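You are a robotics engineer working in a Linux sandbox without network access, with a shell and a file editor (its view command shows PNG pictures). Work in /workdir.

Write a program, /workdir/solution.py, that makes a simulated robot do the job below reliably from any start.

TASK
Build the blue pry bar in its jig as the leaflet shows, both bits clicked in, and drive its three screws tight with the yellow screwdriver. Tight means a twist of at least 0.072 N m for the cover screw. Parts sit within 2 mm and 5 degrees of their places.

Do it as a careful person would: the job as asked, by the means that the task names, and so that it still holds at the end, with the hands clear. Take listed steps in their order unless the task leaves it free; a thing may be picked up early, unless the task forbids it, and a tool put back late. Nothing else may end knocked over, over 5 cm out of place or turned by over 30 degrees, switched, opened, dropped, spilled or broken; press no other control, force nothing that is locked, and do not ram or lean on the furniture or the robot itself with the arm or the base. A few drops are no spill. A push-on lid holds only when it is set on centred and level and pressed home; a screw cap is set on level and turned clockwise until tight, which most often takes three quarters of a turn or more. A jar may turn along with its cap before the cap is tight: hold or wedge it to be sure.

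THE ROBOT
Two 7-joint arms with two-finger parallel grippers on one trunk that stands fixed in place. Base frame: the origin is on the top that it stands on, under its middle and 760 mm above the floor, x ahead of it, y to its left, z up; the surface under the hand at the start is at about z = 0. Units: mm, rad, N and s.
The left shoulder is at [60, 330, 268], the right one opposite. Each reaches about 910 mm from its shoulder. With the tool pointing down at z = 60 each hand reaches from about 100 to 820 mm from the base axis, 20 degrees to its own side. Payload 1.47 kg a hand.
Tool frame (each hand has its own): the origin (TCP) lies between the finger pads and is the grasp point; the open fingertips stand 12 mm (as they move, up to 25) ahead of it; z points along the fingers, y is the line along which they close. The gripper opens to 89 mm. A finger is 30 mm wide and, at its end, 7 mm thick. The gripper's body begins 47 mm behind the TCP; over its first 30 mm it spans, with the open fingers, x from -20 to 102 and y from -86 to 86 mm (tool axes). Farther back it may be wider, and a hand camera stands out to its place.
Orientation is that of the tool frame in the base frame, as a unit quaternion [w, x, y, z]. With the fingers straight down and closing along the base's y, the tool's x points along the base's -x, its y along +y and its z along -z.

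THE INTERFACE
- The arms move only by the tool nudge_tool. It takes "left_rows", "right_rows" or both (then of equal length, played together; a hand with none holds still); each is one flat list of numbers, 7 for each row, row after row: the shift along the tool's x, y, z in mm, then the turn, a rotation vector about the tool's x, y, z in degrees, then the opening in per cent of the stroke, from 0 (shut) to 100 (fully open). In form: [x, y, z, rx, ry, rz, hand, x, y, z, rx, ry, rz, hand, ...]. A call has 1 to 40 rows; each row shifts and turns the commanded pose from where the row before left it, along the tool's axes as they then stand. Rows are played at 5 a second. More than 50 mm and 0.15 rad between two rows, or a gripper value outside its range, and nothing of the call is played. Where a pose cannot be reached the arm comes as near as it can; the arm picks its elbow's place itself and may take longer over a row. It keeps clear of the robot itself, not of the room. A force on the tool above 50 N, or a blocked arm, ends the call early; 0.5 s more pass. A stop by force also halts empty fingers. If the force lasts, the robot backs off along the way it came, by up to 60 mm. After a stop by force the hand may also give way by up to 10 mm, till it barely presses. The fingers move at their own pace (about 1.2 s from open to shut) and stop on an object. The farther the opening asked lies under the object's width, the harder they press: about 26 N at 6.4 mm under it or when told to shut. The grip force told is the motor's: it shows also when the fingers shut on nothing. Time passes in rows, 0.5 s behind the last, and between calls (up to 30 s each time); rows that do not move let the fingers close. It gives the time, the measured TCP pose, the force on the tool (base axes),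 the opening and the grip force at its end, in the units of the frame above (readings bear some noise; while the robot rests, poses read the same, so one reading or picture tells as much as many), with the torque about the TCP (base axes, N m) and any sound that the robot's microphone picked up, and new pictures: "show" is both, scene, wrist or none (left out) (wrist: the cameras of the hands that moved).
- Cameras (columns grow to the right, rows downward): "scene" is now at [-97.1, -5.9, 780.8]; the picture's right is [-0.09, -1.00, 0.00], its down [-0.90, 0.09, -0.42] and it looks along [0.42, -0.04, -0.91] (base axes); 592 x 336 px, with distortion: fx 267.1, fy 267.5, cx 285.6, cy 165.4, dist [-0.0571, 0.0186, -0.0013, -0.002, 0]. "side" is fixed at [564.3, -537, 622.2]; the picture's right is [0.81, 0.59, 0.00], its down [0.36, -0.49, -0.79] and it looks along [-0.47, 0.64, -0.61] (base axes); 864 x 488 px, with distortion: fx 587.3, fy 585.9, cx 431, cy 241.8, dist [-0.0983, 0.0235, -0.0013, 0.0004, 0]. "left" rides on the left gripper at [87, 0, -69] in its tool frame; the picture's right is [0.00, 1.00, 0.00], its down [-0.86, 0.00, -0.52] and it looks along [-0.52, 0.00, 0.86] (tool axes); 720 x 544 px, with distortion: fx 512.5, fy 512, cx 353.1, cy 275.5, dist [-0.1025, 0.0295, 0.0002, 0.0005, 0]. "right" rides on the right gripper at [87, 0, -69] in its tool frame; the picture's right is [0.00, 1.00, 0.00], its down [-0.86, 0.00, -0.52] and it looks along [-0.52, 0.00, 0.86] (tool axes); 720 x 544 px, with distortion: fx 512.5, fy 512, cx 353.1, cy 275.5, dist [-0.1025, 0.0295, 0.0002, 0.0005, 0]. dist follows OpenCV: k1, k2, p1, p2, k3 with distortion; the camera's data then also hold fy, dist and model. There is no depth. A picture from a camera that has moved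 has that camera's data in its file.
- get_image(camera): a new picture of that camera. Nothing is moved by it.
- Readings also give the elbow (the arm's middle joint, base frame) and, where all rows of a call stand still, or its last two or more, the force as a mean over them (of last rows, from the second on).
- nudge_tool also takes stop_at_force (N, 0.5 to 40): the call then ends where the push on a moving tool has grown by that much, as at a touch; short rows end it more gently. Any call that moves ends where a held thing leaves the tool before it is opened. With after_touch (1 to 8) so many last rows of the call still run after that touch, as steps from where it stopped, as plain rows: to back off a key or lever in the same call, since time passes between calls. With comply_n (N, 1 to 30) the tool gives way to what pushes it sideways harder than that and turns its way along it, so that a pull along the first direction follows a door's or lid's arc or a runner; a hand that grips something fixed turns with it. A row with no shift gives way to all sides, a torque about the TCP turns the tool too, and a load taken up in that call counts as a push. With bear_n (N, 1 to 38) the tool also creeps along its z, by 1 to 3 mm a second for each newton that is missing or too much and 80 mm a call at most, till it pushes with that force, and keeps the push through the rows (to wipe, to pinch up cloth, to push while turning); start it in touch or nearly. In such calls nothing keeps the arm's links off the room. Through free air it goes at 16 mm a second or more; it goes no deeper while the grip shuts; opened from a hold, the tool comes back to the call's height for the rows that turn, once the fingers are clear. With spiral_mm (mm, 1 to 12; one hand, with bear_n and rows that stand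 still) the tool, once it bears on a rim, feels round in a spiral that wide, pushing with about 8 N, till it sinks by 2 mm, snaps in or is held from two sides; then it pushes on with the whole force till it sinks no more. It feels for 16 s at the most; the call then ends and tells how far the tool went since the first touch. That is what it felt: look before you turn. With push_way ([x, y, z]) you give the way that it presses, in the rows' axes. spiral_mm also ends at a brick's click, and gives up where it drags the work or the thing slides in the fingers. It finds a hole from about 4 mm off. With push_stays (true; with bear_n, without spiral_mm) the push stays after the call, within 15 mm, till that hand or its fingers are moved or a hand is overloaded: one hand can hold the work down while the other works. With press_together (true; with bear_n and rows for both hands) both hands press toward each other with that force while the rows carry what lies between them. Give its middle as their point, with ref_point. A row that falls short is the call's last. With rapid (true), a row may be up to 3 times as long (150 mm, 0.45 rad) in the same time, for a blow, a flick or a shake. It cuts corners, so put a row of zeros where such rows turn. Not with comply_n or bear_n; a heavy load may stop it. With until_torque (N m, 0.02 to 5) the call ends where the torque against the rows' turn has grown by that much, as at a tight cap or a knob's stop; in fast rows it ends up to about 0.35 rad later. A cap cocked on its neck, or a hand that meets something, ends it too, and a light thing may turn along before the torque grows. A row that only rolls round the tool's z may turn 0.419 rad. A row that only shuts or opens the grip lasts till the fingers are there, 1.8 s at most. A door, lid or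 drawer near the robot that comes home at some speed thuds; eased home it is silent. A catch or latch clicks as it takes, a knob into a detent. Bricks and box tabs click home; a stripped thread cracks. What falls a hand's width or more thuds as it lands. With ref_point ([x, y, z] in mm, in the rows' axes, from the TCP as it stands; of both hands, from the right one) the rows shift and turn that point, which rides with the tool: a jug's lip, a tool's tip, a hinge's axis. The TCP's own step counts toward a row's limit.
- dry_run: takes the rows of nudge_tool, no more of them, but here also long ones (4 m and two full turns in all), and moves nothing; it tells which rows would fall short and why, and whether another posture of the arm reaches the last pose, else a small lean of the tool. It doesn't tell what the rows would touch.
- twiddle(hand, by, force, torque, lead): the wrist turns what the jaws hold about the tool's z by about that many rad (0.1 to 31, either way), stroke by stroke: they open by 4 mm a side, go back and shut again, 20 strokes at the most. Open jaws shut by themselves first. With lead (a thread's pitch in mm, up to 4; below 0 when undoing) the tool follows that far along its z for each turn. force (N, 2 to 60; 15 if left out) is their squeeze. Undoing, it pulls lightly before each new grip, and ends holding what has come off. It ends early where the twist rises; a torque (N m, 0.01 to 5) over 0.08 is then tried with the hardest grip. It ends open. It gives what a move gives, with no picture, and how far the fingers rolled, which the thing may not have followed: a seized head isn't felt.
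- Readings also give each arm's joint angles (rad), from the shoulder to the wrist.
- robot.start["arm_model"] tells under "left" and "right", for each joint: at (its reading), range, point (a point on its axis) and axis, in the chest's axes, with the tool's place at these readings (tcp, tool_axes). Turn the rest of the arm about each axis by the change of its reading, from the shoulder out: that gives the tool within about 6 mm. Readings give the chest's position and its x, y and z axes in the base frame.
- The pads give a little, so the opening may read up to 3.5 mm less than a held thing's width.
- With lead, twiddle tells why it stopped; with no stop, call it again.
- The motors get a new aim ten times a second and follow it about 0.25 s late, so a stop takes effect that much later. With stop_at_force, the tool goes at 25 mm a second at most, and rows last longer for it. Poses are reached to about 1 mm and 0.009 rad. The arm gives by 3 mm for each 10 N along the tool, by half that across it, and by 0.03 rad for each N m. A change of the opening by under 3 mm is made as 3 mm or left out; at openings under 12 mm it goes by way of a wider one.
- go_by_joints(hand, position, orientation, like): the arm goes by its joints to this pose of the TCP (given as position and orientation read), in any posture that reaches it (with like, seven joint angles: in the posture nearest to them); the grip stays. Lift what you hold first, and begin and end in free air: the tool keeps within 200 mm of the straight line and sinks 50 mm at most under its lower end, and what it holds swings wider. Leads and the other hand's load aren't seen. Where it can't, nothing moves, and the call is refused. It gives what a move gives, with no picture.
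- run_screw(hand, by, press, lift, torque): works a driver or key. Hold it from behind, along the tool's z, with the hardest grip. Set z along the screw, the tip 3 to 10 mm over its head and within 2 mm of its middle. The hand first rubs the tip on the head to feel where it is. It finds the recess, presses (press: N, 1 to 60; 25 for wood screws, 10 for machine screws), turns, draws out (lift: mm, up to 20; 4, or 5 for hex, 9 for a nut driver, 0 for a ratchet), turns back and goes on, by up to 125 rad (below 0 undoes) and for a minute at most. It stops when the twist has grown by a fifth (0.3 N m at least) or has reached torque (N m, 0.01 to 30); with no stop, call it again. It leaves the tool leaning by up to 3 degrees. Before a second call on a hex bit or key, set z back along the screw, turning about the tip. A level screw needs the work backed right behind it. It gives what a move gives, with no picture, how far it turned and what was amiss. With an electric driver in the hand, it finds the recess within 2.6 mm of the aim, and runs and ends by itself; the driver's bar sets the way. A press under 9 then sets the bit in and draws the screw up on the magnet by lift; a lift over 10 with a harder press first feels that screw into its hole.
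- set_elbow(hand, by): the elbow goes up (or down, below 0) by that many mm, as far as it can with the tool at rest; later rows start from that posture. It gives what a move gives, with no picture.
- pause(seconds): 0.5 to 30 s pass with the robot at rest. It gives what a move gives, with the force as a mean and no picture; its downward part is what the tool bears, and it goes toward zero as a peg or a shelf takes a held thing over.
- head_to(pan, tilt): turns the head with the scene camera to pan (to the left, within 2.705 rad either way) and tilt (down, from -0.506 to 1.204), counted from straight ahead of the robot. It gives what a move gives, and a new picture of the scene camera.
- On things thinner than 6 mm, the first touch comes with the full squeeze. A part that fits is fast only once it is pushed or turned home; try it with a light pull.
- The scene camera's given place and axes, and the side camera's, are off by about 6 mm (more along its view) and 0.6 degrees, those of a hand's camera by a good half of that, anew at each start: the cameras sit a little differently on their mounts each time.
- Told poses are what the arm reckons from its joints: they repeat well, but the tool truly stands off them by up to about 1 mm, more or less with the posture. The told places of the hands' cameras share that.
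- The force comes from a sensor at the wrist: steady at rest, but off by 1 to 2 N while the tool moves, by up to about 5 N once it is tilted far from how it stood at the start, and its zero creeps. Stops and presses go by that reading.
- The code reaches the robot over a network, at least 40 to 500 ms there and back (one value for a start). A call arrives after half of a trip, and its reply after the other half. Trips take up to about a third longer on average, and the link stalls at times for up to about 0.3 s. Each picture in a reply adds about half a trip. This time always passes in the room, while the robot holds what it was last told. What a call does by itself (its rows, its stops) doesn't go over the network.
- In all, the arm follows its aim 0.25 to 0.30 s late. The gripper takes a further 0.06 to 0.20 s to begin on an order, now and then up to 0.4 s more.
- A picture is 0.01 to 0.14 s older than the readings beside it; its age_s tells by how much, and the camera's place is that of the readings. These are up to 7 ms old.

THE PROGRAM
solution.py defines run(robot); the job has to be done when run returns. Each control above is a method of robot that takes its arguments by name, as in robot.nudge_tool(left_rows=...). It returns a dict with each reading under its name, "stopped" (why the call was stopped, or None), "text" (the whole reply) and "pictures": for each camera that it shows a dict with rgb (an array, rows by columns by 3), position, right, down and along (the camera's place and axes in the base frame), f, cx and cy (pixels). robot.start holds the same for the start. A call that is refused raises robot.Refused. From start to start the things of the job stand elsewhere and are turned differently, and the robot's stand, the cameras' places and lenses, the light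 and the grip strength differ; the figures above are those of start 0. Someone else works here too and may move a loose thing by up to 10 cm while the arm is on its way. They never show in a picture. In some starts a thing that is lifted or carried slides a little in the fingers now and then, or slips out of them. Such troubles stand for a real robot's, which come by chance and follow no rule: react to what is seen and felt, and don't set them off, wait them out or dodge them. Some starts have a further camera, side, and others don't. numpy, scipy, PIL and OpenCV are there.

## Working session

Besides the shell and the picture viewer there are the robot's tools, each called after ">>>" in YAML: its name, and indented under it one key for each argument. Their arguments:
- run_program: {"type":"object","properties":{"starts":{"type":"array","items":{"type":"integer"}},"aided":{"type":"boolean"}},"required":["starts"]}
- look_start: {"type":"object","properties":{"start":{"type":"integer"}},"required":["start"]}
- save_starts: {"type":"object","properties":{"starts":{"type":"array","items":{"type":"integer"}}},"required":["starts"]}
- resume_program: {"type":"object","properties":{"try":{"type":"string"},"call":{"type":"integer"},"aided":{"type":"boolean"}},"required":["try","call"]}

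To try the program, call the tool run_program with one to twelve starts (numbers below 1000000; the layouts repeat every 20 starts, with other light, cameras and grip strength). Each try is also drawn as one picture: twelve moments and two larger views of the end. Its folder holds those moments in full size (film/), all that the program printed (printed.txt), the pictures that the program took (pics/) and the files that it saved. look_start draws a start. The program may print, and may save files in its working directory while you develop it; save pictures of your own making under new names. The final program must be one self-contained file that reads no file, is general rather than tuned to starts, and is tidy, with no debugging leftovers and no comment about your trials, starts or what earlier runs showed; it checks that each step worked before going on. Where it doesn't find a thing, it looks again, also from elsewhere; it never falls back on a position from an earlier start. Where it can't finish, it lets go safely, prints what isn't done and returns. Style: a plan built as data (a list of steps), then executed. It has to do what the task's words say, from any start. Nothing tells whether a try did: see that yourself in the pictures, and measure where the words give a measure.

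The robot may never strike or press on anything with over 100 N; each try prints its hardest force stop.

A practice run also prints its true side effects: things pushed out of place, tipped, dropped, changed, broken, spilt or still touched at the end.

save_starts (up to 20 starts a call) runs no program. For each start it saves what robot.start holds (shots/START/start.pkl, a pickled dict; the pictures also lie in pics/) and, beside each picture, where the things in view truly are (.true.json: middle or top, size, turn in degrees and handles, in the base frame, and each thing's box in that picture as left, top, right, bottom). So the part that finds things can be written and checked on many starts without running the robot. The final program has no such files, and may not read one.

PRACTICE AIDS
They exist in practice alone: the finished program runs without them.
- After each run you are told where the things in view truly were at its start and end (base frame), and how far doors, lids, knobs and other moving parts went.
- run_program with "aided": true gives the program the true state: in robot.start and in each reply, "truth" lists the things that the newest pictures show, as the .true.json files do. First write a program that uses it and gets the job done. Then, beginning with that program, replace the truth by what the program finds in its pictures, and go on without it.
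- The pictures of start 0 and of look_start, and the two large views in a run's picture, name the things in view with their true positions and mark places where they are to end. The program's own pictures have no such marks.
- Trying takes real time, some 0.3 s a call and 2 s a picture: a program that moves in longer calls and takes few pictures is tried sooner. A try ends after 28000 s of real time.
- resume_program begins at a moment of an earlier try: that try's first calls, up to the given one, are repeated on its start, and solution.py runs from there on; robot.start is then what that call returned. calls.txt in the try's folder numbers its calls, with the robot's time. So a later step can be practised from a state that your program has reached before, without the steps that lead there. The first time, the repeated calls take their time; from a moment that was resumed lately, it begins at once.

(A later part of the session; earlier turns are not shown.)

```bash
cd /workdir; cmp solution.py runs/053_start524/solution.py && echo same; cat runs/053_start524/printed.txt; grep -n run_screw runs/053_start524/calls.txt | head -40; ls runs/053_start524/film
```

```text
same
Could not put the screwdriver back: the screwdriver is not in sight.
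Not done: put the screwdriver back.
525:525 1564.6 s run_screw
533:533 1612.8 s run_screw
541:541 1650.2 s run_screw
551:551 1691.1 s run_screw
560:560 1748.8 s run_screw
568:568 1802.6 s run_screw
576:576 1854.0 s run_screw
587:587 1941.4 s run_screw
597:597 2021.0 s run_screw
637:637 2147.6 s run_screw
646:646 2182.4 s run_screw
658:658 2220.9 s run_screw
667:667 2254.7 s run_screw
676:676 2304.0 s run_screw
684:684 2341.0 s run_screw
692:692 2373.9 s run_screw
702:702 2413.0 s run_screw
710:710 2446.6 s run_screw
718:718 2481.4 s run_screw
726:726 2520.1 s run_screw
741:741 2579.1 s run_screw
750:750 2614.3 s run_screw
758:758 2663.4 s run_screw
766:766 2698.5 s run_screw
775:775 2735.3 s run_screw
784:784 2771.9 s run_screw
792:792 2806.3 s run_screw
802:802 2843.9 s run_screw
810:810 2877.7 s run_screw
820:820 2920.5 s run_screw
828:828 2961.0 s run_screw
837:837 3003.8 s run_screw
847:847 3048.1 s run_screw
856:856 3090.7 s run_screw
864:864 3176.0 s run_screw
872:872 3215.6 s run_screw
881:881 3253.3 s run_screw
890:890 3339.7 s run_screw
898:898 3399.8 s run_screw
907:907 3433.9 s run_screw
00_0s.png
01_95s.png
02_205s.png
03_412s.png
04_802s.png
05_1105s.png
06_1515s.png
07_2154s.png
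08_2961s.png
09_3557s.png
10_4181s.png
11_4770s.png
```

View /workdir/runs/053_start524/film.png

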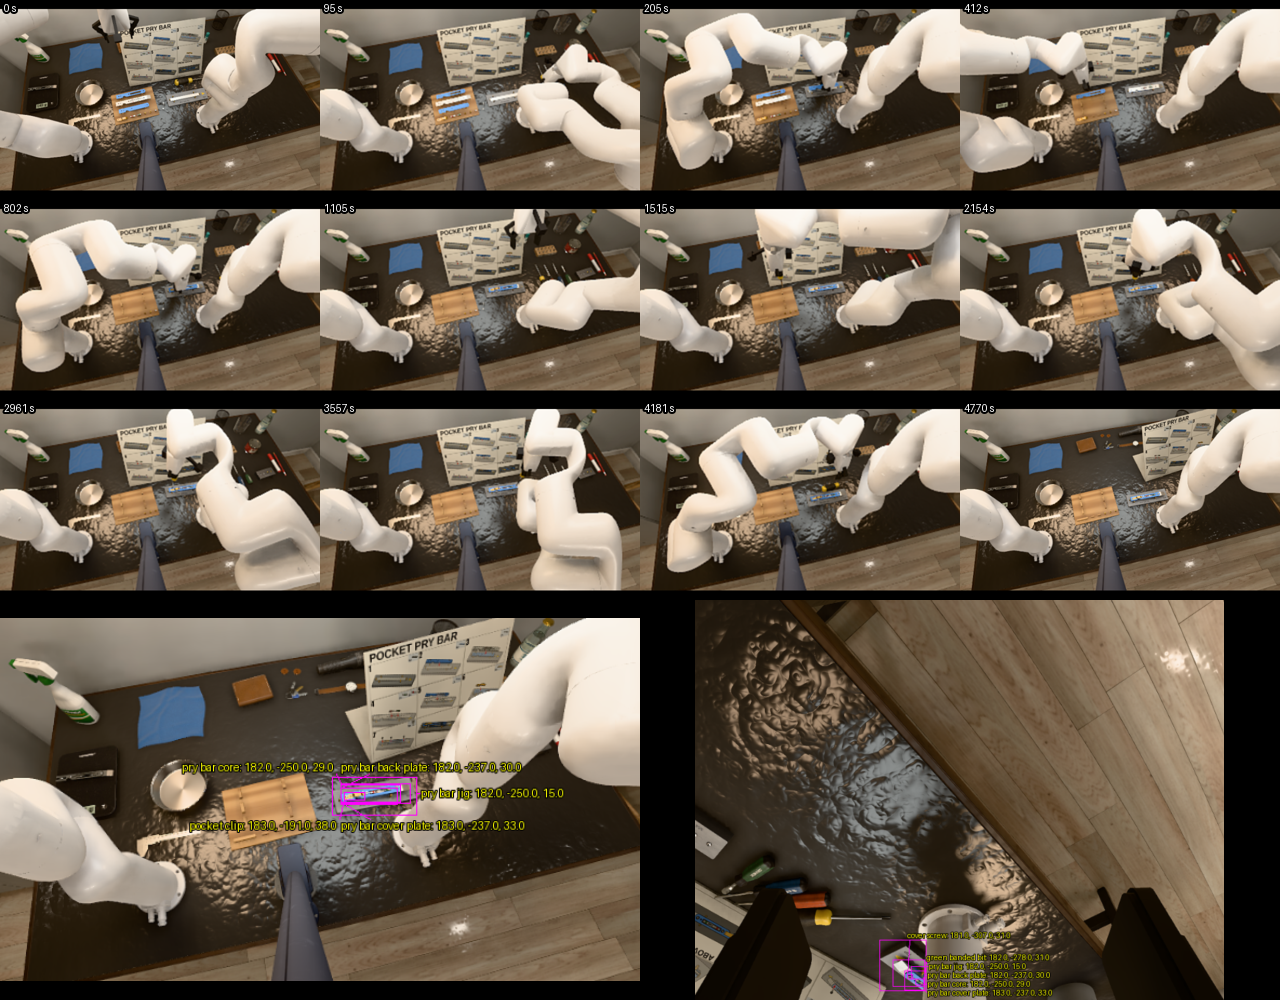

